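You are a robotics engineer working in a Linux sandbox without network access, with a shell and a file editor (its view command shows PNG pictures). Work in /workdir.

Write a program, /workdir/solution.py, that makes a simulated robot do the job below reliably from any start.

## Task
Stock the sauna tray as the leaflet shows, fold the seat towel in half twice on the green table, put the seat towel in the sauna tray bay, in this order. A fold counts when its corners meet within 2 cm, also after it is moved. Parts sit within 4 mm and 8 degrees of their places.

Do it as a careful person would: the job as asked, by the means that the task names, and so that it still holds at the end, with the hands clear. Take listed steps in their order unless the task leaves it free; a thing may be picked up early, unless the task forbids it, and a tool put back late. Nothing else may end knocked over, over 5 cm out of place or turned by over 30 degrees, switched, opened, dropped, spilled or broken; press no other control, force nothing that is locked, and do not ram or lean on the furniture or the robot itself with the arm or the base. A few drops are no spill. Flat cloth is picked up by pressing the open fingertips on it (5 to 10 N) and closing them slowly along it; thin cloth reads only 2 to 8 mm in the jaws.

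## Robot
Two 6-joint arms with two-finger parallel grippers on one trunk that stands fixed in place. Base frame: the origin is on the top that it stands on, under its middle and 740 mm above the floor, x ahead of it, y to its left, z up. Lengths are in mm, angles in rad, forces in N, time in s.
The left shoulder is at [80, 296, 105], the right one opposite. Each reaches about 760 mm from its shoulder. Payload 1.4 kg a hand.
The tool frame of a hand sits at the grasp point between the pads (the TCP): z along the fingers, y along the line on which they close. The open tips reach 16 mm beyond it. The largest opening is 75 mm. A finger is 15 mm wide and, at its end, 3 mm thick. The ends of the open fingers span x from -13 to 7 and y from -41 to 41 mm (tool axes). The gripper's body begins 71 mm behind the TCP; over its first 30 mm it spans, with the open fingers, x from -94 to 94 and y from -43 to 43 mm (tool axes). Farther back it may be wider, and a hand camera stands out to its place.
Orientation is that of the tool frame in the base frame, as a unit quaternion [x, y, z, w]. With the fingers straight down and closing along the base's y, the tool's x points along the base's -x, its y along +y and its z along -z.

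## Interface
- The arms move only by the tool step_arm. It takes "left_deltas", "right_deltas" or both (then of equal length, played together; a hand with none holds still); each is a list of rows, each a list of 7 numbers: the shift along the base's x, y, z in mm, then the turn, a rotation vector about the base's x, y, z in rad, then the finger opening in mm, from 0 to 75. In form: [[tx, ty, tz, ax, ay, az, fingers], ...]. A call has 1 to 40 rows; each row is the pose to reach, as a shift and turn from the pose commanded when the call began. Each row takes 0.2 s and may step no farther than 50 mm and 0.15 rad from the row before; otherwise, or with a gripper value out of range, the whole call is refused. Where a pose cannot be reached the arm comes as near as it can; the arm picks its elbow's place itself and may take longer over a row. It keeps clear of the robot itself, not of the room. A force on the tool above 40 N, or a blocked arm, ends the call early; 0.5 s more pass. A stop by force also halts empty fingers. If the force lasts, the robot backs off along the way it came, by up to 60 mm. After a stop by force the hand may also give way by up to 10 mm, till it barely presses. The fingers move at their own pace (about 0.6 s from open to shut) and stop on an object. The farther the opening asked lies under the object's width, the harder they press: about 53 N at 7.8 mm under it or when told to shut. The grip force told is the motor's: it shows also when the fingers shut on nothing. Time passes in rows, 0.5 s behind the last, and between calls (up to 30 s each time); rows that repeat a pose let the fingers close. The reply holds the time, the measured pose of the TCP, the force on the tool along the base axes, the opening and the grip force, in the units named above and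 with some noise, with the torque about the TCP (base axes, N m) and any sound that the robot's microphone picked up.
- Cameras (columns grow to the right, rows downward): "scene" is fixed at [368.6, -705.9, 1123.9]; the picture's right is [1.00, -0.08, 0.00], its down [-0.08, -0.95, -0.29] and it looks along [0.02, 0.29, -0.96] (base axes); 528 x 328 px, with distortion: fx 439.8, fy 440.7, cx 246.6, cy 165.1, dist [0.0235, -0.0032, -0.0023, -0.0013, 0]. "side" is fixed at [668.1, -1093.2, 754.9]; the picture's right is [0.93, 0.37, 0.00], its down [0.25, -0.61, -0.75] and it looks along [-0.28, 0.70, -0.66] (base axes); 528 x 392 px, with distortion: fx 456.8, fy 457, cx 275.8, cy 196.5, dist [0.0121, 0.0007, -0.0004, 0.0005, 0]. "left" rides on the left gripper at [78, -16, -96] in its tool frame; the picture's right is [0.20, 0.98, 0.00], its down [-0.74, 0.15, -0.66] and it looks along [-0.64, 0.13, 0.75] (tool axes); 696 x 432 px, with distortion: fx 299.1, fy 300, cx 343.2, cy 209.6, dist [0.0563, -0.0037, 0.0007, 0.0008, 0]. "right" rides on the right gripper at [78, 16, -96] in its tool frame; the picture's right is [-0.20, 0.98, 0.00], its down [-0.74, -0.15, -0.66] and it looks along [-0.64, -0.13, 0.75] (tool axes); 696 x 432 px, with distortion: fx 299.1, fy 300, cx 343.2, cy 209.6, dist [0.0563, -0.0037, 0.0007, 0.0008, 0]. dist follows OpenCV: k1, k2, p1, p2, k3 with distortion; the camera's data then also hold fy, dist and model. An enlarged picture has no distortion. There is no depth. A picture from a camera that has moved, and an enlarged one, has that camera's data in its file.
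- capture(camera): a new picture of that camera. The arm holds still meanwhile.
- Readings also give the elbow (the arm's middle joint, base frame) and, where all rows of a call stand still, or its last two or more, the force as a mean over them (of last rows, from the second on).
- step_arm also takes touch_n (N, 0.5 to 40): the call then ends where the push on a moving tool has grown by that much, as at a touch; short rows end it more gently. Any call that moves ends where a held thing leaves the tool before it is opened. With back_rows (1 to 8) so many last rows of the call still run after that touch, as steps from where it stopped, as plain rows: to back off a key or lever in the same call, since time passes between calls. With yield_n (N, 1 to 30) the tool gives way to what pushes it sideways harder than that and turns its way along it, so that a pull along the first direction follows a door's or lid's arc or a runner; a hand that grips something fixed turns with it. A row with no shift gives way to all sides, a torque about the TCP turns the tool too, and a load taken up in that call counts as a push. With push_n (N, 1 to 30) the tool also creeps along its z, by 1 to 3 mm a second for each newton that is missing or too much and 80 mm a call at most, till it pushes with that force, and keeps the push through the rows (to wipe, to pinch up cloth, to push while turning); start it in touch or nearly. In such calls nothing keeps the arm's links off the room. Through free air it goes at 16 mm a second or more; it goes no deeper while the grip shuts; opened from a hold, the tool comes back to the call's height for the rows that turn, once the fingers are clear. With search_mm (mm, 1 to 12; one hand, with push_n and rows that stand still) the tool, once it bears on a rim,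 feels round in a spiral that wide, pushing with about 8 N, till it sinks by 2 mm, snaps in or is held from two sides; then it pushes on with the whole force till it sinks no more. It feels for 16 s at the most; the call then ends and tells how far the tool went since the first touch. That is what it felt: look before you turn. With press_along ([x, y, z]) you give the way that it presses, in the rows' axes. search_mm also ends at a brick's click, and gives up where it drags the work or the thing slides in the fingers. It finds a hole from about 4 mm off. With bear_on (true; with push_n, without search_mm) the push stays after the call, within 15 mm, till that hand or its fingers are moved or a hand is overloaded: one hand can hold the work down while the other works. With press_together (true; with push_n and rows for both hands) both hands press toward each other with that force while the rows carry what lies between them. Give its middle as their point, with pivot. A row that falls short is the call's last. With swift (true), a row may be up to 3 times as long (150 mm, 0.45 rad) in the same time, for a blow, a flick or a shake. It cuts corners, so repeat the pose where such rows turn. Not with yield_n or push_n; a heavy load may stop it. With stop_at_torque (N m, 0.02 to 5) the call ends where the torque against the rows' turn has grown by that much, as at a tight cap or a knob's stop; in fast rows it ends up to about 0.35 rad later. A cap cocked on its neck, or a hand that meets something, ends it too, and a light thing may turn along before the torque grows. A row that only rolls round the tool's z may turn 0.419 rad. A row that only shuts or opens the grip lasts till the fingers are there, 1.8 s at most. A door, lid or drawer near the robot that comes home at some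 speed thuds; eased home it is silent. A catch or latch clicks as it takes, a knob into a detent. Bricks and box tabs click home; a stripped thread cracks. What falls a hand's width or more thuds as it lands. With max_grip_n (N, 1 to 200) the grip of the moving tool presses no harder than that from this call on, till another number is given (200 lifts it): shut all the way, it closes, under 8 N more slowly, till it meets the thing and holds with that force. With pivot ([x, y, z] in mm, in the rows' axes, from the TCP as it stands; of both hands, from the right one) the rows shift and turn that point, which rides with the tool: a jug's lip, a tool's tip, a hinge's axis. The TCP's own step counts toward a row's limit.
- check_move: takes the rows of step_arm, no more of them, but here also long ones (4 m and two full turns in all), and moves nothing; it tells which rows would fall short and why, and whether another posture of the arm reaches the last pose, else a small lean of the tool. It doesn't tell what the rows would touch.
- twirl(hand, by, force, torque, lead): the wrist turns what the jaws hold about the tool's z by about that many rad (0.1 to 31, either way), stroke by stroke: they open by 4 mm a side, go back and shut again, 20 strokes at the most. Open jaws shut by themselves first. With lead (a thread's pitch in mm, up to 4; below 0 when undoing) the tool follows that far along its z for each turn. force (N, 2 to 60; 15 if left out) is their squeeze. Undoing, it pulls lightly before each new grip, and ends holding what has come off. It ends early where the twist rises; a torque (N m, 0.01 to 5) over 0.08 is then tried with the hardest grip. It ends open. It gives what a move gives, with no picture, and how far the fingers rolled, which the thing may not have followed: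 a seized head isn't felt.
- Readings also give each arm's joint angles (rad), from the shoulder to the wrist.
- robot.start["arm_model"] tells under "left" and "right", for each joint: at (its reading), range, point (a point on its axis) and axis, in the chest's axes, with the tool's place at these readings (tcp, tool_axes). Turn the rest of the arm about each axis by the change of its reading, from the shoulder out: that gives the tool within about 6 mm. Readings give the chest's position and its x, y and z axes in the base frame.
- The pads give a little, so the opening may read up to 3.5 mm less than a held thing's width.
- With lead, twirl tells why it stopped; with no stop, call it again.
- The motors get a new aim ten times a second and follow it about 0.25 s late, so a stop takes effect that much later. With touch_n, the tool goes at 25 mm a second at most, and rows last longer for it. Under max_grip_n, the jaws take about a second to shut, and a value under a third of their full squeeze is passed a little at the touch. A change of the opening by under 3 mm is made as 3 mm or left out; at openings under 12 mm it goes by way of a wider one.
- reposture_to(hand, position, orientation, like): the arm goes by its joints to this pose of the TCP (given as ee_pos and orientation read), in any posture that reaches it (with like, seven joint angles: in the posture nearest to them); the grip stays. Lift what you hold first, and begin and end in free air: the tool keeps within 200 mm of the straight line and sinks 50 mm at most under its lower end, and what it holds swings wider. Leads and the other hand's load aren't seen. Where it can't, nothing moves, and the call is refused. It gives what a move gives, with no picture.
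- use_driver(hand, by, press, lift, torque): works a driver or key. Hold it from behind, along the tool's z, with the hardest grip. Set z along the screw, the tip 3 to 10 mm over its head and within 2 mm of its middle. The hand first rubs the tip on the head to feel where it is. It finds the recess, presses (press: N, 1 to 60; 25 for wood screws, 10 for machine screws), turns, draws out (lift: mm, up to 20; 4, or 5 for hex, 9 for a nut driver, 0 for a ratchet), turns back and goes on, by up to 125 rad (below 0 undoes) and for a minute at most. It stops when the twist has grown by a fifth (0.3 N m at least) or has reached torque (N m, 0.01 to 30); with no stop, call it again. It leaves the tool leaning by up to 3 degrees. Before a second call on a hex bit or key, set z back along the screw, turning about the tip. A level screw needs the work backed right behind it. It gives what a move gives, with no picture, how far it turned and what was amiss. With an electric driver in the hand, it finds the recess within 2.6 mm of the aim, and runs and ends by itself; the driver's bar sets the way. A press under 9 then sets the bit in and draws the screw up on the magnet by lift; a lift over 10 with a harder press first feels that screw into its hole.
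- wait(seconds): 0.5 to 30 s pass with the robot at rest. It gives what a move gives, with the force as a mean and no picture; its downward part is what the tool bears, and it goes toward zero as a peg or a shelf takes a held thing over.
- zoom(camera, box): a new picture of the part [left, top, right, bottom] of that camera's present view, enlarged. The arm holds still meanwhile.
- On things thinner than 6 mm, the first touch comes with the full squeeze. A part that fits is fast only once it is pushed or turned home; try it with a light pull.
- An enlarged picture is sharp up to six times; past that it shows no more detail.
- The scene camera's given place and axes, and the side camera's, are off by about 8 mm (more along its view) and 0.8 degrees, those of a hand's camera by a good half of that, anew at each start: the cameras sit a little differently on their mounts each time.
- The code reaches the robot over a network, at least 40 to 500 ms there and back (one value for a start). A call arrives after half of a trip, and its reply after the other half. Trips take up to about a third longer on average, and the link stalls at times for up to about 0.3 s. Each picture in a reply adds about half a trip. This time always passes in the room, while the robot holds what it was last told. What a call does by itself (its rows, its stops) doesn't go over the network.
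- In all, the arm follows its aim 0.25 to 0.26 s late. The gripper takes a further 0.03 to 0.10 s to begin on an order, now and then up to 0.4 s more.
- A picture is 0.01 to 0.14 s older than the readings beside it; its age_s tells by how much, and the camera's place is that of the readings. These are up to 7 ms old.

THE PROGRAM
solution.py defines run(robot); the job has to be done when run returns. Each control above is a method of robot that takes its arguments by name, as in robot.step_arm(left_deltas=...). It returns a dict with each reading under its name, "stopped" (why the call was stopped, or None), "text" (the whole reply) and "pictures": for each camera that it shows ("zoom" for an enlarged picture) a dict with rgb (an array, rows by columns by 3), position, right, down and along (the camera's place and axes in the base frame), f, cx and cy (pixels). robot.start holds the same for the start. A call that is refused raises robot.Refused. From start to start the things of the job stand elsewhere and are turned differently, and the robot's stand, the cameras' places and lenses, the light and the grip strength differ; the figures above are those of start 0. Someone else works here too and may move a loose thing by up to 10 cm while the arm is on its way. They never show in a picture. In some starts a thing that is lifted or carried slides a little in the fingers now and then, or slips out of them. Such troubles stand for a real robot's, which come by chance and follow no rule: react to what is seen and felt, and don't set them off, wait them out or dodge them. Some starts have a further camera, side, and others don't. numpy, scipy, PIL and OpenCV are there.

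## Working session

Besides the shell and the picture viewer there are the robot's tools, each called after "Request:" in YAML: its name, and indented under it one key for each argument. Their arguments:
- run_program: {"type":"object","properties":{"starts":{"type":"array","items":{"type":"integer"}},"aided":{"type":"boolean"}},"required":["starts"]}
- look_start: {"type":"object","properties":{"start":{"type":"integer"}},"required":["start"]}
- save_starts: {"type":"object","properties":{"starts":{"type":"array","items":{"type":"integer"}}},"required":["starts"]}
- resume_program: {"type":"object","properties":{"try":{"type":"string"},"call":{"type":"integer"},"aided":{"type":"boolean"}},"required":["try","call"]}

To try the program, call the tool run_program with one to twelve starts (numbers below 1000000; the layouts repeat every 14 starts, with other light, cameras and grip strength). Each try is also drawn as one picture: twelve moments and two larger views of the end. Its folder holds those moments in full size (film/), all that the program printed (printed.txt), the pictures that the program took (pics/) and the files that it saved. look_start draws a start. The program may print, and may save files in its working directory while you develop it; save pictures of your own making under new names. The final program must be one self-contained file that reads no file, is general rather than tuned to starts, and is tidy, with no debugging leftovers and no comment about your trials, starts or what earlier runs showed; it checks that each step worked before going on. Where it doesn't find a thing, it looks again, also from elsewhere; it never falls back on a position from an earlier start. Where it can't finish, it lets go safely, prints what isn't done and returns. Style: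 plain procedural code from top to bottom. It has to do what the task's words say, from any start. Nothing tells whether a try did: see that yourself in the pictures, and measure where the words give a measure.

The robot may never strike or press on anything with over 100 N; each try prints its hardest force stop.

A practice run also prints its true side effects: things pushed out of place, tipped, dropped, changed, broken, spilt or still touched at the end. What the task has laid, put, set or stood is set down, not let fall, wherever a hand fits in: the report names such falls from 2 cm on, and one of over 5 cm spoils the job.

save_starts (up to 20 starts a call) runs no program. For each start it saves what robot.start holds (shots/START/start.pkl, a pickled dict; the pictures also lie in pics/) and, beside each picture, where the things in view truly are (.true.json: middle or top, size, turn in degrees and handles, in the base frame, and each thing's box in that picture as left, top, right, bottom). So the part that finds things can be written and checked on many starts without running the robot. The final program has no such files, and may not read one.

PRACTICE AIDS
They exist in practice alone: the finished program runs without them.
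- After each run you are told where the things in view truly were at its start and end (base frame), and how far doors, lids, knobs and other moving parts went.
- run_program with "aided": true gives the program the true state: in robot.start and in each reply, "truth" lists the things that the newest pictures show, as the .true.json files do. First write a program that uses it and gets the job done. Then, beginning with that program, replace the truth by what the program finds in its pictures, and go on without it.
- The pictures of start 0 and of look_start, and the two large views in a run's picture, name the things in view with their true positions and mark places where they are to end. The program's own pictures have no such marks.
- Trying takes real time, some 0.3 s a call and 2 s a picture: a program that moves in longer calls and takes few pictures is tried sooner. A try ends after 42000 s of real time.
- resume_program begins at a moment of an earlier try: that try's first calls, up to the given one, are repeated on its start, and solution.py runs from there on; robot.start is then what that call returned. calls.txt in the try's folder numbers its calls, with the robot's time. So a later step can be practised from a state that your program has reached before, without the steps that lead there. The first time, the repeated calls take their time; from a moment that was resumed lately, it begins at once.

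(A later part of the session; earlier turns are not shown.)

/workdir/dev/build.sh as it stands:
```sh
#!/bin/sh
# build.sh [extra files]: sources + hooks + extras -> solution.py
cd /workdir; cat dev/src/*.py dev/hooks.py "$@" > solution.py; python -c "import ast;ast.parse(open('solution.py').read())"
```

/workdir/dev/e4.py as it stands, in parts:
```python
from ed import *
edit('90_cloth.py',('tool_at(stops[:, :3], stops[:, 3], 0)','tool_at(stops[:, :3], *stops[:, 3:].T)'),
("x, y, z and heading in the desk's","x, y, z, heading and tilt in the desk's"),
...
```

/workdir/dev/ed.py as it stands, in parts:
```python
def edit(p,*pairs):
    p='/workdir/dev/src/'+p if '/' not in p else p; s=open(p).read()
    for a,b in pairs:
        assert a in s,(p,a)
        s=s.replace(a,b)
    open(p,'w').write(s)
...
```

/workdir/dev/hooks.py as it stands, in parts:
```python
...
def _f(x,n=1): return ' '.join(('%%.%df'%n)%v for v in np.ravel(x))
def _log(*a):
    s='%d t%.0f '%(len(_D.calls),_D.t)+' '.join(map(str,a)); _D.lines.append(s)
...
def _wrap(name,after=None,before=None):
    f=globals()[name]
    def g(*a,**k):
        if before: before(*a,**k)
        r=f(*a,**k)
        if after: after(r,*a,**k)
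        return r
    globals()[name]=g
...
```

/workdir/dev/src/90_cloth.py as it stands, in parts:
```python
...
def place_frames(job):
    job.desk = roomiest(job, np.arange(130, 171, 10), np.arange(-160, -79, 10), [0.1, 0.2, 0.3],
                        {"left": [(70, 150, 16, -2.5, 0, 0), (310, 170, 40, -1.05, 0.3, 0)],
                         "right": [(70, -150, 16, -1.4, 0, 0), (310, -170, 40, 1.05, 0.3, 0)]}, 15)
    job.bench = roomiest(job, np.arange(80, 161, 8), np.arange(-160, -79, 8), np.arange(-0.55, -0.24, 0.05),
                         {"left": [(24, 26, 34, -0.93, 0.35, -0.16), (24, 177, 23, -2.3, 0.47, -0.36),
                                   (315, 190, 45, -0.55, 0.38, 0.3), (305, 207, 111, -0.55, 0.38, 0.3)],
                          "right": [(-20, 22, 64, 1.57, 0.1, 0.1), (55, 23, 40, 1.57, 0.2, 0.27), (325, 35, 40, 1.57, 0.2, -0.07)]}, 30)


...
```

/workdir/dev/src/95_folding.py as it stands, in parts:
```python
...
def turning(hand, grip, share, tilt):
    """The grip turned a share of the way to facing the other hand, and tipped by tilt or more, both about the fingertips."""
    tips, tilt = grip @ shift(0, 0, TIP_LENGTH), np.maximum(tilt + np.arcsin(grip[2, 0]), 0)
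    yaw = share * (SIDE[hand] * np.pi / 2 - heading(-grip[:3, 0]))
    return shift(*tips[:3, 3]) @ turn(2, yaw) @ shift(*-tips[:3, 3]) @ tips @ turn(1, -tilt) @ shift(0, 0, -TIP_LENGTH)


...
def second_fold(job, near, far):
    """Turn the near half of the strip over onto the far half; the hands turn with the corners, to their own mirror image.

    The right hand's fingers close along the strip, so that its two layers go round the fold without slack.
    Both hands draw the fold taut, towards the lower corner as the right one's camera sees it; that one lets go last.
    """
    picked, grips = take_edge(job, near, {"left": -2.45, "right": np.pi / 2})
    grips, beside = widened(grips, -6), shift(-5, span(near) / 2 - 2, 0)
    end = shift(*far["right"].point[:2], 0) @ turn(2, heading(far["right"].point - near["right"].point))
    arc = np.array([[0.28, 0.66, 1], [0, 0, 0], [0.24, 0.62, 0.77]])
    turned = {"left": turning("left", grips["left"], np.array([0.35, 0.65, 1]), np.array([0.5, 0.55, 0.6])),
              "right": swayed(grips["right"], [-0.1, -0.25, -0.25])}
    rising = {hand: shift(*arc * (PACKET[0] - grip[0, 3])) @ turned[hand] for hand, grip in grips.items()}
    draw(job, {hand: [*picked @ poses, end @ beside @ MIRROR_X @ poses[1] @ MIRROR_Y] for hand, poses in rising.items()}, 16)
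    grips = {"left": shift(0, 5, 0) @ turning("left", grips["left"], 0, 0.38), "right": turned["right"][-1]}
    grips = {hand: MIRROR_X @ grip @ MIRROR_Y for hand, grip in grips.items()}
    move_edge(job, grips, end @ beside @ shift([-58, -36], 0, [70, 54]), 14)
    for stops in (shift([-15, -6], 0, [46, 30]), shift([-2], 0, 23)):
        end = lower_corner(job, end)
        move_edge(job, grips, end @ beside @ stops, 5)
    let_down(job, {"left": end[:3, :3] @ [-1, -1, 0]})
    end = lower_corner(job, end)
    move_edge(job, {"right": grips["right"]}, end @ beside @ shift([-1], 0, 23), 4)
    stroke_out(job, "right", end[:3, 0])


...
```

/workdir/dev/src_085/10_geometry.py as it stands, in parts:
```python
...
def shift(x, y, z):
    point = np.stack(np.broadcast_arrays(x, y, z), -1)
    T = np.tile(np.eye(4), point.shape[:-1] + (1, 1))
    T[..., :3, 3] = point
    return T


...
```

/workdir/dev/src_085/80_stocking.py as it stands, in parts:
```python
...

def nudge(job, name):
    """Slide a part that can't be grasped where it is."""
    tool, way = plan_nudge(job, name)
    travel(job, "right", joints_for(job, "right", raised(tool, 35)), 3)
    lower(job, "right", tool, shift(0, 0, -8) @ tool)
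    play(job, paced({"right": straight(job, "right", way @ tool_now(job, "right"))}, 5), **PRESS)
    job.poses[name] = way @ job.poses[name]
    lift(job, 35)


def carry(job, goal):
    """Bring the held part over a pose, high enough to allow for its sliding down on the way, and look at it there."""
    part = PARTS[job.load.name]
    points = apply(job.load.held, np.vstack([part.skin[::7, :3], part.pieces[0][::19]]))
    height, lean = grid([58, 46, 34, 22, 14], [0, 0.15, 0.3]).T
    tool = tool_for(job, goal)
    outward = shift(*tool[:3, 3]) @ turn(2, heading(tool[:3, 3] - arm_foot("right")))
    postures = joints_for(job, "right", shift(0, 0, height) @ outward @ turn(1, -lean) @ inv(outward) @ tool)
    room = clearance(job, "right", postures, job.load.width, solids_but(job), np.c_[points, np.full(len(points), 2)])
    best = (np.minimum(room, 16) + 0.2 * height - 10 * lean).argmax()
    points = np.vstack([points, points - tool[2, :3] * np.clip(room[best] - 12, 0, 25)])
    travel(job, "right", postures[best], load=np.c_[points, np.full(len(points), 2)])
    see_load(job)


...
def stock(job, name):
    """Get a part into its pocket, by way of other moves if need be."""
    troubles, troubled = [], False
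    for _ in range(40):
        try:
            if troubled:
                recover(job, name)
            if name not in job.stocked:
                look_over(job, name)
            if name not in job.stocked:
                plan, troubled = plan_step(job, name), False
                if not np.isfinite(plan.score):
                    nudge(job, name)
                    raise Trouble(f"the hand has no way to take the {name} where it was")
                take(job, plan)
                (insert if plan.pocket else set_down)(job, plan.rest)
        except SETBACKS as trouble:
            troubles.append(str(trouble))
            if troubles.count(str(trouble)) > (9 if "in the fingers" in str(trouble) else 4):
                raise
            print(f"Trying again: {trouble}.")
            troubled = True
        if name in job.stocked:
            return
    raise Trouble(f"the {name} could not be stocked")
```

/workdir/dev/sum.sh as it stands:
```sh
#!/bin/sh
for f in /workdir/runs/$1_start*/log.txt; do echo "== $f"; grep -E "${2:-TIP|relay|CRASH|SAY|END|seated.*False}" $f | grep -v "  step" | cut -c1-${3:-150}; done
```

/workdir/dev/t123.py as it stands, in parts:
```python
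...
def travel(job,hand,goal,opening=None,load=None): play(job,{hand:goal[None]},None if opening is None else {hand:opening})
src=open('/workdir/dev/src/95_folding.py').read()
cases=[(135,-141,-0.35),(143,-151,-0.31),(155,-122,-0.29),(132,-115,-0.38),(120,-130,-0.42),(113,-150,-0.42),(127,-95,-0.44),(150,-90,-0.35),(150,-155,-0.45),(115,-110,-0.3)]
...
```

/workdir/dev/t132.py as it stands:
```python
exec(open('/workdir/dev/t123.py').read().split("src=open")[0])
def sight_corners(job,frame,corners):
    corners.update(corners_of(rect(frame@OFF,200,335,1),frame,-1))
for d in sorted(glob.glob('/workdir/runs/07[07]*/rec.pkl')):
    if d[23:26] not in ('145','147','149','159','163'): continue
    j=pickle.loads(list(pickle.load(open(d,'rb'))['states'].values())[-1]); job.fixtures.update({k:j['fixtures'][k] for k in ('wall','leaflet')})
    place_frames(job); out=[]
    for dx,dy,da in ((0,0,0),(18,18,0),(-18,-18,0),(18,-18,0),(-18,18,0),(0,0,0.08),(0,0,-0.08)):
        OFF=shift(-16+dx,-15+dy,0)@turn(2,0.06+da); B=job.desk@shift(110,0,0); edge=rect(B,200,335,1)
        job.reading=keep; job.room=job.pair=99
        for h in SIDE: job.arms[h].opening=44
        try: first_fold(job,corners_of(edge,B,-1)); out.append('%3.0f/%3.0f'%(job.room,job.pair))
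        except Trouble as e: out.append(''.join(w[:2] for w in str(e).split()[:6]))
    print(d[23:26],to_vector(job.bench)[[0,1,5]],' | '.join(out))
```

View /workdir/tmp/m.png

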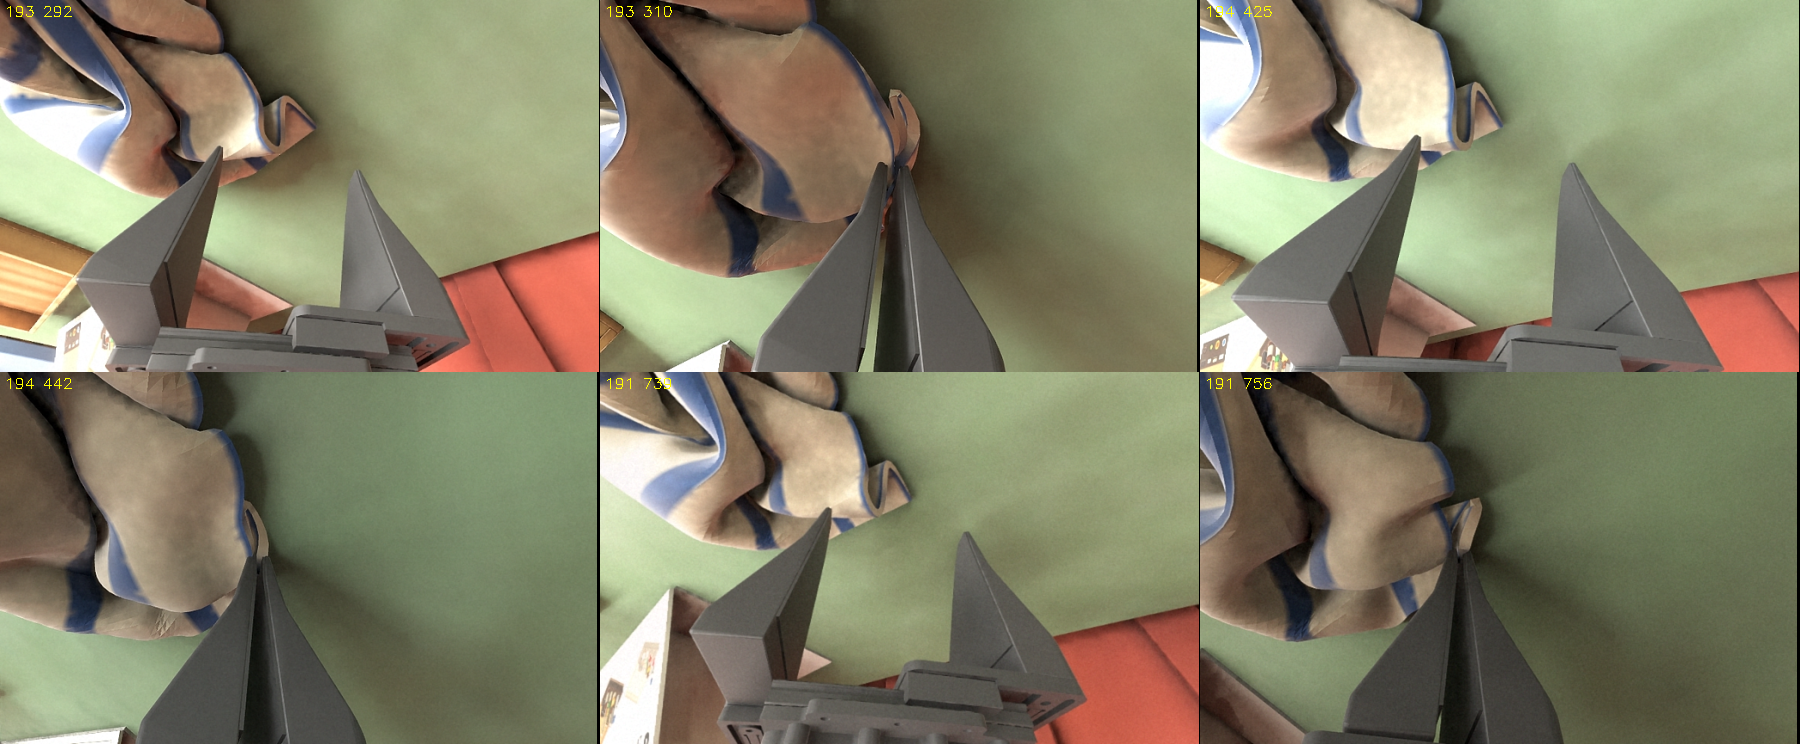

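```bash
cd /workdir/dev && python - <<'EOF'
from ed import *
edit('95_folding.py',('{"left": shift(0, 5, 0) @ turning("left", grips["left"], 0, 0.38)','{"left": shift(0, 1, 0) @ turning("left", grips["left"], 0, 0.38)'))
edit('90_cloth.py',('(315, 190, 45, -0.55, 0.38, 0.3), (305, 207, 111, -0.55, 0.38, 0.3)','(318, 197, 45, -0.55, 0.38, 0.3), (305, 207, 111, -0.55, 0.38, 0.3)'),
 ('(325, 35, 40, 1.57, 0.2, -0.07)','(325, 42, 40, 1.57, 0.2, -0.07)'))
edit('80_stocking.py',
('''def carry(job, goal):''','''def make_room(job, name):
    """For a part that can't be grasped, first let the hand come closer to the towel, which is soft; then slide the part."""
    if job.towel.half[2] > 20:
        job.towel.half -= 8
        job.towel.radius -= 8
    else:
        nudge(job, name)


def carry(job, goal):'''),
('''                    nudge(job, name)
                    raise''','''                    make_room(job, name)
                    raise'''),
('''> (9 if "in the fingers" in str(trouble) else 4):''','''> 9:'''))
EOF
python t127.py; python t132.py; cat t123.py | head -50
```

```text
145 0.2s [136.  -96.   -0.3] [ 150.  -120.     0.2]   4/ 11 |   4/ -1 |   2/ 25 |  -2/ -2 |   4/ 25 |  13/ 15 |   1/  6
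147 0.2s [ 136.  -104.    -0.4] [ 150.  -120.     0.2]  18/ 40 |   8/ 26 |  10/ 54 |  13/ 26 |  10/ 54 |  15/ 43 |  24/ 35
148 0.2s [ 128.   -104.     -0.45] [ 140.  -120.     0.2]  17/ 36 |  13/ 22 |   4/ 50 |  10/ 22 |   5/ 50 |  14/ 40 |  20/ 31
149 0.2s [136.   -96.    -0.45] [ 150.  -120.     0.2]  20/ 38 |  10/ 24 |   7/ 52 |   8/ 24 |  12/ 52 |  17/ 42 |  12/ 33
152 0.2s [136.  -88.   -0.4] [ 150.  -120.     0.2]  18/ 32 |  10/ 18 |   6/ 46 |  13/ 18 |   9/ 46 |  16/ 37 |  17/ 26
153 0.2s [ 144.  -104.    -0.4] [ 150.  -120.     0.2]  18/142 |  25/128 |  16/156 |  16/128 |  18/156 |  15/145 |  24/138
159 0.2s [136.  -96.   -0.3] [ 150.  -120.     0.2]   3/ 16 |  -3/  3 |   3/ 30 |  -2/  3 |   4/ 30 |  11/ 21 |  -0/ 11
163 0.2s [ 136.  -104.    -0.4] [ 150.  -120.     0.2]  18/ 39 |  15/ 25 |  10/ 53 |  10/ 25 |  10/ 53 |  15/ 43 |  13/ 34
145 [136.  -96.   -0.3]   4/ 55 |  -3/ 73 |  15/ 37 |  14/ 59 | -19/ 50 |  -8/ 39 |  19/ 71
147 [ 136.  -104.    -0.4]  17/ 57 |  10/ 73 |  20/ 39 |  20/ 63 |  -8/ 53 |   2/ 42 |  20/ 73
149 [136.   -96.    -0.45]  17/ 68 |  17/ 82 |  17/ 49 |  17/ 73 |  -2/ 63 |   8/ 52 |  17/ 82
159 [136.  -96.   -0.3]   4/ 55 |  -3/ 73 |  15/ 37 |  25/ 59 | -19/ 50 |  -8/ 39 |  19/ 71
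163 [ 136.  -104.    -0.4]  17/ 57 |  10/ 73 |  20/ 39 |  20/ 63 |  -8/ 53 |   2/ 42 |  20/ 73
exec(open('/workdir/dev/dry.py').read())
R=Replay('077_start163'); job=R.job(801); dry(job,False); job.dry_gap=5; keep=job.reading
def nearby_tip(job,hand,tip,layers): return tip
def lower_corner(job,end): return end
def travel(job,hand,goal,opening=None,load=None): play(job,{hand:goal[None]},None if opening is None else {hand:opening})
src=open('/workdir/dev/src/95_folding.py').read()
cases=[(135,-141,-0.35),(143,-151,-0.31),(155,-122,-0.29),(132,-115,-0.38),(120,-130,-0.42),(113,-150,-0.42),(127,-95,-0.44),(150,-90,-0.35),(150,-155,-0.45),(115,-110,-0.3)]
def test(label,*subs):
    s=src
    for a,b in subs: assert a in s,a; s=s.replace(a,b)
    exec(s,globals()); out=[]
    for x,y,yaw in cases:
        B=shift(x,y,0)@turn(2,yaw); edge=rect(B,343,192,2); edge[:,:3]+=B[:3,1]*96
        job.reading=keep; job.room=job.pair=99
        for h in SIDE: job.arms[h].opening=44
        try: second_fold(job,corners_of(edge,B,-1),corners_of(edge,B,1)); out.append('%3.0f/%3.0f'%(job.room,job.pair))
        except Trouble as t: out.append(''.join(w[:2] for w in str(t).split()[:6]))
    print(label,' | '.join(out))
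A,B='0.1, 0.47)','[0.47, 0.55, 0.6]'
test('old',(A,'0.1, 0.33)'),(B,'[0.35, 0.55, 0.6]'))
test('a  ',(A,'0.1, 0.45)'),(B,'[0.35, 0.55, 0.6]'))
test('b  ',(A,'0.25, 0.5)'),(B,'[0.5, 0.55, 0.6]'),('[0.1, 0.6, 1]','[0.35, 0.65, 1]'))
test('c  ',(A,'0.2, 0.47)'),(B,'[0.45, 0.55, 0.6]'),('[0.1, 0.6, 1]','[0.25, 0.6, 1]'))
```

```bash
cd /workdir && cat >> dev/xlib.py <<'EOF'
_wrap('tease',lambda r,job,p,d:_log('TEASED',p.hand,_f((r.tip.point-p.tip.point)[:2],0),r is not p))
EOF
sh dev/build.sh dev/xlib.py && cd dev && python names.py; cp -r src src_086; df -h /workdir | tail -1
```

```text
unused local None in tease
unused ['run'] twice ['i'] lines 2676
/dev/vda        252G  8.7G   73G  11% /
```

Request:
run_program:
  starts: [215,205,207,208,203,196,197]
  aided: true

```text
start 215: the program ran to its end; ended at 2140 s after 1123 calls; force stops 0; side effects: none; picture: runs/086_start215/film.png
truly, at the start (base frame, mm): tar shampoo bottle middle [388.0, -264.0, 57.0], turned -25.0 degrees; lotion bottle middle [365.0, -385.0, 52.0], turned -46.0 degrees; birch scent bottle middle [437.0, -216.0, 49.0], turned 81.0 degrees; sauna honey bottle middle [242.0, -450.0, 40.0], turned 152.0 degrees; tar soap bar middle [311.0, -420.0, 35.0], turned -40.0 degrees; sauna sand timer middle [450.0, -310.0, 9.0], turned -46.0 degrees; nail brush middle [344.0, -304.0, 43.0], turned 30.0 degrees; pumice stone middle [219.0, -338.0, 38.0], turned 52.0 degrees; seat towel middle [266.0, -129.0, 20.0], its own corners [[229.0, -116.0, 3.0], [138.0, -130.0, 7.0], [237.0, -246.0, 4.0], [341.0, -3.0, 3.0]], 28% lying open; green table top [375.0, -191.0, 0.0], turned -45.0 degrees; sauna tray bay top [541.0, -463.0, 5.0], turned -45.0 degrees; sauna tray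 middle [502.0, -502.0, 15.0], turned -45.0 degrees
truly, at the end (base frame, mm): tar shampoo bottle middle [466.0, -675.0, 63.0], turned -71.0 degrees; lotion bottle middle [332.0, -538.0, 58.0], turned -78.0 degrees; birch scent bottle middle [422.0, -630.0, 55.0], turned -174.0 degrees; sauna honey bottle middle [377.0, -586.0, 46.0], turned -165.0 degrees; tar soap bar middle [505.0, -629.0, 41.0], turned -46.0 degrees; sauna sand timer middle [458.0, -583.0, 71.0], turned -45.0 degrees; nail brush middle [417.0, -542.0, 49.0], turned -45.0 degrees; pumice stone middle [374.0, -496.0, 44.0], turned -45.0 degrees; seat towel middle [356.0, -13.0, 21.0], its own corners [[218.0, 123.0, 15.0], [459.0, -26.0, 3.0], [371.0, -24.0, 20.0], [336.0, -76.0, 3.0]], 23% lying open; green table top [375.0, -191.0, 0.0], turned -45.0 degrees; sauna tray bay top [541.0, -463.0, 5.0], turned -45.0 degrees
Trying again: the sand timer slipped in the fingers.
Trying again: the right hand can't reach along its way.
Trying again: the towel would not lie flat.
Trying again: the towel is no longer where it was.
Trying again: the towel is no longer where it was.
Trying again: the right hand has no room to pinch the towel.
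SystemError: call cap
1123 t2140 END cpu 129 rss 490 8

start 205: the program ran to its end; ended at 1027 s after 531 calls; force stops 0; side effects: none; picture: runs/086_start205/film.png
truly, at the start (base frame, mm): tar shampoo bottle middle [397.0, -239.0, 57.0], turned 113.0 degrees; lotion bottle middle [373.0, -379.0, 52.0], turned -59.0 degrees; birch scent bottle middle [272.0, -360.0, 49.0], turned -129.0 degrees; sauna honey bottle middle [160.0, -397.0, 40.0], turned -115.0 degrees; tar soap bar middle [319.0, -405.0, 35.0], turned -28.0 degrees; sauna sand timer middle [459.0, -298.0, 9.0], turned -41.0 degrees; nail brush middle [357.0, -283.0, 43.0], turned -65.0 degrees; pumice stone middle [205.0, -317.0, 38.0], turned 137.0 degrees; seat towel middle [283.0, -120.0, 21.0], its own corners [[249.0, -109.0, 3.0], [158.0, -122.0, 5.0], [261.0, -235.0, 5.0], [357.0, 1.0, 3.0]], 28% lying open; green table top [375.0, -191.0, 0.0], turned -45.0 degrees; sauna tray bay top [541.0, -463.0, 5.0], turned -45.0 degrees; sauna tray middle [502.0, -502.0, 15.0], turned -45.0 degrees; leaflet middle [726.0, -247.0, 133.0], turned -36.0 degrees
truly, at the end (base frame, mm): tar shampoo bottle middle [467.0, -676.0, 63.0], turned 80.0 degrees; lotion bottle middle [332.0, -538.0, 58.0], turned -89.0 degrees; birch scent bottle middle [421.0, -630.0, 55.0], turned 5.0 degrees; sauna honey bottle middle [378.0, -585.0, 46.0], turned 94.0 degrees; tar soap bar middle [506.0, -628.0, 41.0], turned -46.0 degrees; sauna sand timer middle [459.0, -583.0, 71.0], turned -45.0 degrees; nail brush middle [418.0, -540.0, 49.0], turned -46.0 degrees; pumice stone middle [374.0, -496.0, 44.0], turned 135.0 degrees; seat towel middle [542.0, -459.0, 18.0], its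 own corners [[542.0, -587.0, 19.0], [544.0, -584.0, 14.0], [540.0, -578.0, 9.0], [532.0, -580.0, 29.0]], 27% lying open; green table top [375.0, -191.0, 0.0], turned -45.0 degrees; sauna tray bay top [541.0, -463.0, 5.0], turned -45.0 degrees
The tray is stocked, and the folded towel lies in its bay.
531 t1026 END cpu 86 rss 448 8

start 207: the program ran to its end; ended at 859 s after 497 calls; force stops 0; side effects: none; picture: runs/086_start207/film.png
truly, at the start (base frame, mm): tar shampoo bottle middle [280.0, -460.0, 57.0], turned -133.0 degrees; lotion bottle middle [419.0, -204.0, 52.0], turned -52.0 degrees; birch scent bottle middle [304.0, -328.0, 49.0], turned 95.0 degrees; sauna honey bottle middle [175.0, -342.0, 40.0], turned 51.0 degrees; tar soap bar middle [350.0, -264.0, 35.0], turned -135.0 degrees; sauna sand timer middle [374.0, -346.0, 9.0], turned -49.0 degrees; nail brush middle [199.0, -427.0, 43.0], turned -88.0 degrees; pumice stone middle [234.0, -389.0, 38.0], turned -64.0 degrees; seat towel middle [276.0, -142.0, 21.0], its own corners [[243.0, -131.0, 3.0], [152.0, -144.0, 4.0], [249.0, -253.0, 4.0], [352.0, -19.0, 3.0]], 28% lying open; green table top [375.0, -191.0, 0.0], turned -45.0 degrees; sauna tray bay top [541.0, -463.0, 5.0], turned -45.0 degrees; sauna tray middle [502.0, -502.0, 15.0], turned -45.0 degrees
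truly, at the end (base frame, mm): tar shampoo bottle middle [466.0, -675.0, 63.0], turned -149.0 degrees; lotion bottle middle [331.0, -539.0, 58.0], turned -84.0 degrees; birch scent bottle middle [422.0, -628.0, 55.0], turned -26.0 degrees; sauna honey bottle middle [376.0, -585.0, 46.0], turned -39.0 degrees; tar soap bar middle [505.0, -630.0, 41.0], turned 135.0 degrees; sauna sand timer middle [459.0, -583.0, 71.0], turned -45.0 degrees; nail brush middle [418.0, -540.0, 49.0], turned -45.0 degrees; pumice stone middle [373.0, -496.0, 44.0], turned -45.0 degrees; seat towel middle [525.0, -458.0, 18.0], its own corners [[535.0, -582.0, 19.0], [531.0, -585.0, 10.0], [523.0, -571.0, 9.0], [514.0, -584.0, 26.0]], 26% lying open; green table top [375.0, -191.0, 0.0], turned -45.0 degrees; sauna tray bay top [541.0, -463.0, 5.0], turned -45.0 degrees
The tray is stocked, and the folded towel lies in its bay.
497 t859 END cpu 89 rss 452 8

start 208: the program ran to its end; ended at 1207 s after 693 calls; force stops 1, the hardest at 40 N; side effects: none; picture: runs/086_start208/film.png
truly, at the start (base frame, mm): tar shampoo bottle middle [381.0, -262.0, 57.0], turned -43.0 degrees; lotion bottle middle [256.0, -347.0, 52.0], turned -31.0 degrees; birch scent bottle middle [262.0, -477.0, 49.0], turned -61.0 degrees; sauna honey bottle middle [157.0, -282.0, 40.0], turned -98.0 degrees; tar soap bar middle [334.0, -365.0, 35.0], turned -176.0 degrees; sauna sand timer middle [437.0, -307.0, 9.0], turned -49.0 degrees; nail brush middle [402.0, -199.0, 43.0], turned -82.0 degrees; pumice stone middle [128.0, -384.0, 38.0], turned 112.0 degrees; seat towel middle [240.0, -164.0, 21.0], its own corners [[210.0, -152.0, 3.0], [114.0, -163.0, 6.0],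 [216.0, -281.0, 4.0], [318.0, -46.0, 3.0]], 28% lying open; green table top [375.0, -191.0, 0.0], turned -45.0 degrees; sauna tray bay top [541.0, -463.0, 5.0], turned -45.0 degrees; sauna tray middle [502.0, -502.0, 15.0], turned -45.0 degrees; leaflet middle [726.0, -233.0, 133.0], turned -46.0 degrees
truly, at the end (base frame, mm): tar shampoo bottle middle [466.0, -675.0, 63.0], turned -57.0 degrees; lotion bottle middle [330.0, -540.0, 58.0], turned -60.0 degrees; birch scent bottle middle [421.0, -630.0, 55.0], turned -166.0 degrees; sauna honey bottle middle [377.0, -587.0, 46.0], turned 158.0 degrees; tar soap bar middle [506.0, -627.0, 41.0], turned 135.0 degrees; sauna sand timer middle [459.0, -581.0, 71.0], turned -45.0 degrees; nail brush middle [419.0, -541.0, 49.0], turned -45.0 degrees; pumice stone middle [373.0, -497.0, 44.0], turned 135.0 degrees; seat towel middle [530.0, -459.0, 18.0], its own corners [[537.0, -583.0, 21.0], [510.0, -581.0, 12.0], [520.0, -576.0, 9.0], [514.0, -573.0, 41.0]], 26% lying open; green table top [375.0, -191.0, 0.0], turned -45.0 degrees; sauna tray bay top [541.0, -463.0, 5.0], turned -45.0 degrees
Trying again: the arm stopped in row 4 (right hand): the force on the tool passed its limit at 40 N (the readings are from after the stop).
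The tray is stocked, and the folded towel lies in its bay.
693 t1207 END cpu 144 rss 512 8

start 203: the program ran to its end; ended at 885 s after 474 calls; force stops 0; side effects: none; picture: runs/086_start203/film.png
truly, at the start (base frame, mm): tar shampoo bottle middle [359.0, -279.0, 57.0], turned 29.0 degrees; lotion bottle middle [349.0, -385.0, 52.0], turned -66.0 degrees; birch scent bottle middle [234.0, -344.0, 49.0], turned -147.0 degrees; sauna honey bottle middle [148.0, -348.0, 40.0], turned -157.0 degrees; tar soap bar middle [287.0, -465.0, 35.0], turned 36.0 degrees; sauna sand timer middle [446.0, -292.0, 9.0], turned -32.0 degrees; nail brush middle [223.0, -458.0, 43.0], turned 60.0 degrees; pumice stone middle [261.0, -387.0, 38.0], turned 59.0 degrees; seat towel middle [279.0, -169.0, 21.0], its own corners [[249.0, -160.0, 3.0], [154.0, -158.0, 5.0], [246.0, -286.0, 5.0], [402.0, -49.0, 3.0]], 30% lying open; green table top [375.0, -191.0, 0.0], turned -45.0 degrees; sauna tray bay top [541.0, -463.0, 5.0], turned -45.0 degrees; sauna tray middle [502.0, -502.0, 15.0], turned -45.0 degrees
truly, at the end (base frame, mm): tar shampoo bottle middle [466.0, -675.0, 63.0], turned -1.0 degrees; lotion bottle middle [331.0, -538.0, 58.0], turned -96.0 degrees; birch scent bottle middle [421.0, -630.0, 55.0], turned 122.0 degrees; sauna honey bottle middle [378.0, -585.0, 46.0], turned 113.0 degrees; tar soap bar middle [506.0, -627.0, 41.0], turned -45.0 degrees; sauna sand timer middle [459.0, -581.0, 71.0], turned -45.0 degrees; nail brush middle [418.0, -540.0, 49.0], turned -45.0 degrees; pumice stone middle [373.0, -497.0, 44.0], turned 135.0 degrees; seat towel middle [531.0, -456.0, 18.0], its own corners [[536.0, -583.0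, 19.0], [531.0, -583.0, 14.0], [528.0, -573.0, 9.0], [525.0, -576.0, 29.0]], 27% lying open; green table top [375.0, -191.0, 0.0], turned -45.0 degrees; sauna tray bay top [541.0, -463.0, 5.0], turned -45.0 degrees
The tray is stocked, and the folded towel lies in its bay.
474 t884 END cpu 79 rss 472 8

start 196: the program ran to its end; ended at 2270 s after 1140 calls; force stops 0; side effects: none; picture: runs/086_start196/film.png
truly, at the start (base frame, mm): tar shampoo bottle middle [446.0, -172.0, 57.0], turned 150.0 degrees; lotion bottle middle [362.0, -381.0, 52.0], turned -80.0 degrees; birch scent bottle middle [277.0, -473.0, 49.0], turned 8.0 degrees; sauna honey bottle middle [161.0, -324.0, 40.0], turned -136.0 degrees; tar soap bar middle [194.0, -393.0, 35.0], turned -39.0 degrees; sauna sand timer middle [464.0, -266.0, 9.0], turned -49.0 degrees; nail brush middle [276.0, -357.0, 43.0], turned 11.0 degrees; pumice stone middle [342.0, -276.0, 38.0], turned -110.0 degrees; seat towel middle [214.0, -137.0, 21.0], its own corners [[191.0, -116.0, 3.0], [102.0, -80.0, 6.0], [129.0, -212.0, 8.0], [345.0, -72.0, 3.0]], 27% lying open; green table top [375.0, -191.0, 0.0], turned -45.0 degrees; sauna tray bay top [541.0, -463.0, 5.0], turned -45.0 degrees; sauna tray middle [502.0, -502.0, 15.0], turned -45.0 degrees
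truly, at the end (base frame, mm): tar shampoo bottle middle [466.0, -675.0, 63.0], turned 103.0 degrees; lotion bottle middle [331.0, -537.0, 58.0], turned -108.0 degrees; birch scent bottle middle [421.0, -630.0, 55.0], turned -96.0 degrees; sauna honey bottle middle [377.0, -586.0, 46.0], turned 120.0 degrees; tar soap bar middle [506.0, -628.0, 41.0], turned -45.0 degrees; sauna sand timer middle [459.0, -583.0, 71.0], turned -45.0 degrees; nail brush middle [418.0, -540.0, 49.0], turned -46.0 degrees; pumice stone middle [373.0, -495.0, 44.0], turned 134.0 degrees; seat towel middle [374.0, -22.0, 16.0], its own corners [[215.0, 160.0, 8.0], [459.0, 31.0, 5.0], [405.0, 1.0, 38.0], [406.0, -116.0, 2.0]], 33% lying open; green table top [375.0, -191.0, 0.0], turned -45.0 degrees; sauna tray bay top [541.0, -463.0, 5.0], turned -45.0 degrees; leaflet middle [766.0, -281.0, 133.0], turned -47.0 degrees
Trying again: the right hand has no room to pinch the towel.
Trying again: the towel is no longer where it was.
Trying again: the towel is no longer where it was.
Trying again: the right hand can't reach along its way.
Trying again: the towel would not lie flat.
Trying again: the right hand has no room to pinch the towel.
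Trying again: the towel is no longer where it was.
Trying again: the left hand has no room to pinch the towel.
SystemError: call cap
1140 t2270 END cpu 115 rss 449 8

start 197: the program ran to its end; ended at 1053 s after 563 calls; force stops 0; side effects: none; picture: runs/086_start197/film.png
truly, at the start (base frame, mm): tar shampoo bottle middle [466.0, -176.0, 57.0], turned 115.0 degrees; lotion bottle middle [417.0, -241.0, 52.0], turned -8.0 degrees; birch scent bottle middle [280.0, -426.0, 49.0], turned 175.0 degrees; sauna honey bottle middle [140.0, -359.0, 40.0], turned -57.0 degrees; tar soap bar middle [357.0, -401.0, 35.0], turned -115.0 degrees; sauna sand timer middle [437.0, -313.0, 9.0], turned -37.0 degrees; nail brush middle [351.0, -314.0, 43.0], turned 159.0 degrees; pumice stone middle [233.0, -380.0, 38.0], turned -74.0 degrees; seat towel middle [233.0, -166.0, 21.0], its own corners [[197.0, -155.0, 3.0], [108.0, -168.0, 4.0], [208.0, -282.0, 5.0], [326.0, -29.0, 3.0]], 29% lying open; green table top [375.0, -191.0, 0.0], turned -45.0 degrees; sauna tray bay top [541.0, -463.0, 5.0], turned -45.0 degrees; sauna tray middle [502.0, -502.0, 15.0], turned -45.0 degrees
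truly, at the end (base frame, mm): tar shampoo bottle middle [469.0, -676.0, 63.0], turned 60.0 degrees; lotion bottle middle [331.0, -537.0, 58.0], turned -67.0 degrees; birch scent bottle middle [422.0, -631.0, 55.0], turned -154.0 degrees; sauna honey bottle middle [376.0, -585.0, 46.0], turned -147.0 degrees; tar soap bar middle [506.0, -627.0, 41.0], turned 135.0 degrees; sauna sand timer middle [459.0, -581.0, 71.0], turned -45.0 degrees; nail brush middle [418.0, -542.0, 49.0], turned -46.0 degrees; pumice stone middle [372.0, -496.0, 44.0], turned -44.0 degrees; seat towel middle [532.0, -461.0, 18.0], its own corners [[541.0, -587.0, 19.0], [534.0, -587.0, 14.0], [532.0, -579.0, 9.0], [526.0, -578.0, 30.0]], 27% lying open; green table top [375.0, -191.0, 0.0], turned -45.0 degrees; sauna tray bay top [541.0, -463.0, 5.0], turned -45.0 degrees
Trying again: the tar bottle slipped in the fingers.
The tray is stocked, and the folded towel lies in its bay.
563 t1053 END cpu 148 rss 514 8
```

```bash
cd /workdir; sh dev/sum.sh 086 "SAY|CRASH|END|STACK|SIDES|STRETCH [0-9]|CHOSE|PLEAT|TEASED|TOOK" 110 | awk '/start(215|196)/{c=0} {c++; print}' | head -330
```

```text
== /workdir/runs/086_start196/log.txt
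317 t581 CHOSE {'left': '345 -77', 'right': '82 -141'}
328 t603 PLEAT left 5.6
337 t617 TEASED left 16 30 True
346 t634 PLEAT left 5.7
353 t646 TOOK left [3] 10 4 14 gap 4.0
364 t670 PLEAT right 7.5
372 t681 TEASED right -41 15 True
372 t681 SAY Trying again: the right hand has no room to pinch the towel.
385 t719 CHOSE {'left': '336 -50', 'right': '164 -225'}
396 t740 PLEAT left 6.9
406 t754 TEASED left 18 37 True
412 t768 PLEAT left 6.7
419 t779 TOOK left [3] 5 4 14 gap 4.3
423 t787 SAY Trying again: the towel is no longer where it was.
436 t828 CHOSE {'left': '343 -32', 'right': '188 -224'}
448 t850 PLEAT left 5.4
457 t863 TEASED left 18 35 True
466 t880 PLEAT left 7.0
474 t891 TOOK left [3] 6 4 15 gap 4.2
478 t899 SAY Trying again: the towel is no longer where it was.
498 t959 CHOSE {'left': '462 -83', 'right': '185 -218'}
509 t981 PLEAT left 4.3
518 t996 TEASED left 28 12 True
526 t1012 PLEAT left 3.1
535 t1024 TOOK left [3] 24 14 -8 gap 7.0
545 t1046 PLEAT right 4.4
553 t1058 TEASED right -5 -25 True
559 t1071 PLEAT right 0.0
568 t1084 TOOK right [1] -4 1 3 gap 2.5
582 t1116 STRETCH 482
597 t1159 CHOSE {'left': '199 160', 'right': '369 -131'}
606 t1179 PLEAT left 3.1
614 t1191 TEASED left -17 37 True
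620 t1204 PLEAT left 3.1
628 t1216 TOOK left [3] 6 -1 7 gap 4.5
639 t1239 PLEAT right 3.4
647 t1252 TEASED right -3 -31 True
653 t1265 PLEAT right 2.2
662 t1278 TOOK right []  gap 3.8
672 t1303 STRETCH 402
687 t1343 CHOSE {'left': '228 174', 'right': '499 -39'}
698 t1364 PLEAT left 2.7
706 t1377 TEASED left -10 24 True
714 t1392 PLEAT left 0.9
721 t1402 TOOK left [3] 4 -0 -8 gap 2.9
733 t1430 PLEAT right 2.2
738 t1438 SAY Trying again: the right hand can't reach along its way.
756 t1494 CHOSE {'left': '291 21', 'right': '218 -189'}
768 t1516 PLEAT left 0.5
778 t1529 TOOK left [1] -1 3 13 gap 3.6
790 t1556 PLEAT right 0.0
799 t1569 TOOK right [0 2] -42 -30 15 | -15 -2 2 gap 2.7
810 t1595 STRETCH 359
815 t1607 SAY Trying again: the towel would not lie flat.
825 t1634 CHOSE {'left': '241 172', 'right': '399 -255'}
836 t1656 PLEAT left 1.3
845 t1669 TOOK left [0 1] 25 58 25 | 3 -1 7 gap 3.0
859 t1695 PLEAT right 0.0
869 t1708 TOOK right [3] 0 1 1 gap 2.9
882 t1738 STRETCH 503
897 t1782 CHOSE {'left': '244 124', 'right': '286 -131'}
906 t1800 PLEAT left 0.0
915 t1812 TOOK left [1] 3 -2 -15 gap 2.9
925 t1835 PLEAT right 0.0
933 t1847 TOOK right [2] -2 2 3 gap 2.5
942 t1869 STRETCH 334
959 t1910 CHOSE {'left': '409 143', 'right': '540 -155'}
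971 t1932 PLEAT left 5.2
981 t1947 TEASED left 7 31 True
991 t1966 PLEAT left 4.5
1001 t1979 TOOK left [1] -25 7 20 gap 5.5
1006 t1992 SAY Trying again: the right hand has no room to pinch the towel.
1020 t2029 CHOSE {'left': '299 120', 'right': '392 -168'}
1030 t2049 PLEAT left 0.8
1037 t2060 TOOK left [0] -3 -2 0 gap 2.5
1050 t2086 PLEAT right 5.7
1060 t2101 SAY Trying again: the towel is no longer where it was.
1073 t2134 CHOSE {'left': '459 127', 'right': '512 -168'}
1076 t2139 SAY Trying again: the left hand has no room to pinch the towel.
1086 t2163 CHOSE {'left': '300 117', 'right': '397 -261'}
1095 t2182 PLEAT left 0.5
1104 t2195 TOOK left [0] -3 -2 -2 gap 2.9
1114 t2217 PLEAT right 1.7
1122 t2228 TOOK right [2] -6 0 -1 gap 3.0
1135 t2257 STRETCH 498
1140 t2270 CRASH SystemError: call cap < 2853, in _cap < 2431, in spread < 2581, in fold_towel < 2641, in fini
1140 t2270 END cpu 115 rss 449 8
== /workdir/runs/086_start197/log.txt
195 t343 SAY Trying again: the tar bottle slipped in the fingers.
385 t718 CHOSE {'left': '326 -27', 'right': '217 -277'}
398 t740 PLEAT left 0.5
408 t754 TOOK left [3] -3 2 12 gap 2.9
418 t775 PLEAT right 0.0
427 t788 TOOK right [2] -1 -2 0 gap 2.6
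434 t806 STRETCH 302
457 t846 TOOK left [0] -4 -0 1 gap 2.6
467 t864 TOOK right [1] -17 -0 8 gap 2.6
488 t906 SIDES 336 340 198 194
488 t906 STACK fold1 top-bottom near 11 4 15 far 7 -1 5
500 t926 TOOK left []  gap 4.6
513 t953 TOOK right [0 3] 22 3 -20 | 20 4 12 gap 6.1
532 t992 SIDES 162 173 199 193
532 t992 STACK fold2 -2 1 3 | 5 -1 8 | 8 -0 13 | -11 1 27 max 19
545 t1016 TOOK right [0 1 2 3] -41 -14 5 | -37 -16 13 | -28 -9 21 | -33 -4 -31 gap 11.3
553 t1035 STACK prepat -3 2 9 | 4 -3 14 | 8 3 19 | -8 -2 32 max 17
562 t1053 STACK bay -4 2 9 | 4 -2 14 | 8 3 19 | -8 -2 30 max 17
563 t1053 SAY The tray is stocked, and the folded towel lies in its bay.
563 t1053 END cpu 148 rss 514 8
== /workdir/runs/086_start203/log.txt
296 t538 CHOSE {'left': '404 -49', 'right': '249 -287'}
308 t560 PLEAT left 0.6
318 t576 TOOK left [3] -4 2 16 gap 2.8
329 t598 PLEAT right 0.0
337 t610 TOOK right [2] -1 -2 7 gap 2.4
344 t629 STRETCH 306
367 t672 TOOK left [0] -5 0 3 gap 2.4
377 t689 TOOK right [1] -16 -2 11 gap 2.4
397 t732 SIDES 337 341 200 197
397 t732 STACK fold1 top-bottom near 9 3 7 far 9 -0 6
409 t752 TOOK left []  gap 4.5
422 t780 TOOK right [0 3] 17 0 -19 | 19 5 13 gap 6.3
442 t824 SIDES 167 176 199 196
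442 t824 STACK fold2 -5 -1 3 | 4 -2 8 | 7 1 13 | -7 2 26 max 14
456 t848 TOOK right [0 1 2 3] -37 -14 3 | -32 -17 13 | -23 -9 23 | -34 -4 -27 gap 12.2
464 t866 STACK prepat -5 3 9 | 4 -3 14 | 8 1 19 | -6 -1 29 max 14
473 t884 STACK bay -5 3 9 | 4 -2 14 | 7 1 19 | -5 -2 29 max 13
474 t884 SAY The tray is stocked, and the folded towel lies in its bay.
474 t884 END cpu 79 rss 472 8
== /workdir/runs/086_start205/log.txt
327 t625 CHOSE {'left': '366 1', 'right': '270 -228'}
337 t646 PLEAT left 5.0
346 t660 TEASED left -4 26 True
355 t677 PLEAT left 6.0
364 t690 TOOK left [3] 16 -2 10 gap 2.5
376 t715 PLEAT right 0.0
385 t729 TOOK right [2] -4 -4 4 gap 2.5
394 t752 STRETCH 318
419 t798 TOOK left [0] -7 -3 9 gap 2.5
431 t818 TOOK right [1] -17 -3 11 gap 2.9
452 t864 SIDES 341 345 199 195
452 t864 STACK fold1 top-bottom near 16 0 17 far 8 -0 3
465 t887 TOOK left []  gap 5.0
479 t916 TOOK right [0 3] 29 5 -22 | 21 18 8 gap 6.5
498 t961 SIDES 166 173 198 194
498 t961 STACK fold2 -3 3 3 | 5 1 7 | 5 -2 13 | -8 -2 26 max 13
513 t988 TOOK right [0 1 2 3] -38 -15 3 | -38 -14 15 | -29 -9 20 | -35 -6 -32 gap 12.2
521 t1008 STACK prepat -3 3 9 | 4 2 14 | 5 -1 19 | -6 -3 29 max 12
530 t1026 STACK bay -3 3 9 | 4 2 14 | 5 -2 19 | -7 -4 29 max 13
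531 t1026 SAY The tray is stocked, and the folded towel lies in its bay.
531 t1026 END cpu 86 rss 448 8
== /workdir/runs/086_start207/log.txt
301 t512 CHOSE {'left': '355 -21', 'right': '252 -253'}
311 t532 PLEAT left 4.9
320 t544 TEASED left -5 27 True
328 t558 PLEAT left 5.0
338 t570 TOOK left [3] 9 3 13 gap 2.6
348 t590 PLEAT right 0.0
355 t600 TOOK right [2] -4 2 -3 gap 2.6
364 t621 STRETCH 313
387 t660 TOOK left [0] -4 -2 3 gap 2.6
399 t679 TOOK right [1] -13 1 12 gap 2.6
420 t719 SIDES 340 343 200 198
420 t719 STACK fold1 top-bottom near 11 9 12 far 8 5 1
432 t738 TOOK left []  gap 4.7
447 t766 TOOK right [0 3] 7 3 -18 | 17 5 14 gap 7.5
466 t804 SIDES 156 173 204 193
466 t804 STACK fold2 -6 -6 3 | 2 -1 5 | 6 6 14 | -2 1 27 max 17
479 t826 TOOK right [0 1 2 3] -46 -2 -14 | -27 -13 13 | -16 -8 22 | -39 5 -30 gap 10.7
487 t842 STACK prepat -9 5 9 | 7 1 10 | 8 6 19 | -6 -11 26 max 21
496 t859 STACK bay -9 5 9 | 7 1 10 | 8 6 19 | -6 -11 26 max 21
497 t859 SAY The tray is stocked, and the folded towel lies in its bay.
497 t859 END cpu 89 rss 452 8
== /workdir/runs/086_start208/log.txt
80 t115 SAY Trying again: the arm stopped in row 4 (right hand): the force on the tool passed its limit at 40 
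379 t645 CHOSE {'left': '311 -43', 'right': '216 -280'}
390 t664 PLEAT left 5.1
400 t677 TEASED left -2 30 True
410 t693 PLEAT left 6.2
417 t703 TOOK left [3] -2 0 14 gap 4.6
427 t722 PLEAT right 0.0
435 t733 TOOK right [2] -5 -1 9 gap 2.6
444 t753 STRETCH 320
461 t791 CHOSE {'left': '287 124', 'right': '309 -213'}
470 t809 PLEAT left 0.0
478 t821 TOOK left [0] -2 3 -0 gap 2.6
488 t840 PLEAT right 0.0
497 t852 TOOK right [1] -3 0 8 gap 3.3
503 t868 STRETCH 288
520 t905 CHOSE {'left': '228 20', 'right': '408 -263'}
531 t923 PLEAT left 0.0
541 t936 TOOK left [3] -2 2 12 gap 2.9
553 t957 PLEAT right 0.6
560 t967 TOOK right [2] -2 -3 6 gap 2.4
566 t982 STRETCH 293
587 t1017 TOOK left [0] -3 2 4 gap 2.4
597 t1034 TOOK right [1] -15 -1 15 gap 2.9
618 t1074 SIDES 339 342 198 192
618 t1074 STACK fold1 top-bottom near 9 2 11 far 8 5 3
628 t1090 TOOK left []  gap 4.4
642 t1116 TOOK right [0 3] 16 2 -17 | 20 3 11 gap 6.4
661 t1152 SIDES 163 171 202 198
661 t1152 STACK fold2 -1 -2 3 | 3 -8 6 | 9 6 18 | -11 4 27 max 21
674 t1173 TOOK right [0 1 2 3] -48 1 -17 | -35 -16 10 | -29 -8 19 | -27 2 -33 gap 11.0
682 t1190 STACK prepat 1 -0 9 | 2 -4 13 | 11 4 36 | -14 0 57 max 26
692 t1207 STACK bay -2 1 9 | -5 -9 12 | 15 8 21 | -8 -1 41 max 27
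693 t1207 SAY The tray is stocked, and the folded towel lies in its bay.
693 t1207 END cpu 144 rss 512 8
== /workdir/runs/086_start215/log.txt
133 t215 SAY Trying again: the sand timer slipped in the fingers.
193 t310 SAY Trying again: the right hand can't reach along its way.
361 t610 CHOSE {'left': '349 -9', 'right': '245 -241'}
372 t629 PLEAT left 0.0
382 t642 TOOK left [3] -1 3 11 gap 3.9
393 t663 PLEAT right 3.7
401 t676 TEASED right -9 -21 True
408 t689 PLEAT right 3.9
417 t701 TOOK right [2] -5 -1 8 gap 3.6
424 t720 STRETCH 309
442 t764 CHOSE {'left': '181 -107', 'right': '326 -273'}
454 t787 PLEAT left 0.0
462 t798 TOOK left [0] 20 -1 5 gap 2.6
474 t820 PLEAT right 2.1
484 t833 TOOK right [1] 22 57 25 gap 4.7
489 t849 STRETCH 202
505 t895 CHOSE {'left': '190 -6', 'right': '253 -245'}
517 t916 PLEAT left 0.0
524 t926 TOOK left [3] 11 -0 -1 gap 2.6
534 t946 PLEAT right 1.2
544 t959 TOOK right [2] 9 39 26 gap 4.2
549 t974 STRETCH 225
565 t1020 CHOSE {'left': '168 53', 'right': '486 42'}
577 t1041 PLEAT left 1.0
585 t1052 TOOK left [0] 20 -13 15 gap 4.2
600 t1082 PLEAT right 0.0
609 t1094 TOOK right [3] -10 17 22 gap 4.2
615 t1111 STRETCH 265
633 t1156 CHOSE {'left': '199 14', 'right': '298 -257'}
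643 t1176 PLEAT left 0.0
650 t1185 TOOK left [1] 7 -18 -6 gap 2.6
660 t1206 PLEAT right 2.3
668 t1218 TEASED right -3 -24 True
675 t1232 PLEAT right 2.6
683 t1243 TOOK right [2] -2 -1 5 gap 4.2
688 t1256 STRETCH 259
706 t1302 CHOSE {'left': '218 56', 'right': '346 -279'}
716 t1323 PLEAT left 0.0
724 t1334 TOOK left [0] -4 0 1 gap 2.6
735 t1355 PLEAT right 0.5
745 t1368 TOOK right [3] 3 0 12 gap 3.1
753 t1388 STRETCH 344
768 t1427 CHOSE {'left': '360 140', 'right': '472 -221'}
778 t1445 PLEAT left 1.7
785 t1455 TOOK left []  gap 4.4
798 t1479 PLEAT right 0.1
806 t1490 TOOK right [2] 23 -8 -3 gap 2.6
815 t1511 STRETCH 382
820 t1522 SAY Trying again: the towel would not lie flat.
830 t1550 CHOSE {'left': '342 198', 'right': '480 -176'}
840 t1571 PLEAT left 1.4
849 t1583 TOOK left [0 1] 54 -24 16 | 26 1 -2 gap 3.9
863 t1610 PLEAT right 1.9
873 t1623 TOOK right [3] 32 14 15 gap 3.6
882 t1643 STRETCH 376
897 t1682 CHOSE {'left': '250 146', 'right': '415 -128'}
908 t1702 PLEAT left 5.4
917 t1714 TEASED left -31 -7 True
923 t1727 PLEAT left 3.8
930 t1737 TOOK left [0] 63 -0 8 gap 4.7
934 t1746 SAY Trying again: the towel is no longer where it was.
947 t1779 CHOSE {'left': '231 117', 'right': '415 -125'}
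956 t1797 PLEAT left 3.0
964 t1808 TEASED left -32 -6 True
970 t1821 PLEAT left 1.3
977 t1831 TOOK left [0] 53 33 9 gap 4.4
981 t1841 SAY Trying again: the towel is no longer where it was.
999 t1893 CHOSE {'left': '479 18', 'right': '196 -16'}
1010 t1914 PLEAT left 4.3
1020 t1928 TEASED left 1 32 True
1027 t1944 PLEAT left 0.1
1034 t1954 TOOK left [0] 42 9 -4 gap 4.2
1046 t1981 PLEAT right 5.5
1054 t1993 TEASED right -10 24 True
1059 t2005 PLEAT right 6.8
1069 t2018 TOOK right [1] 49 33 21 gap 5.7
1078 t2041 STRETCH 337
1093 t2080 CHOSE {'left': '222 107', 'right': '464 -25'}
1104 t2100 PLEAT left 0.0
1113 t2112 TOOK left [0] 8 -6 -9 gap 2.9
1117 t2122 SAY Trying again: the right hand has no room to pinch the towel.
1123 t2140 CRASH SystemError: call cap < 2853, in _cap < 2431, in spread < 2581, in fold_towel < 2641, in fini
1123 t2140 END cpu 129 rss 490 8
```

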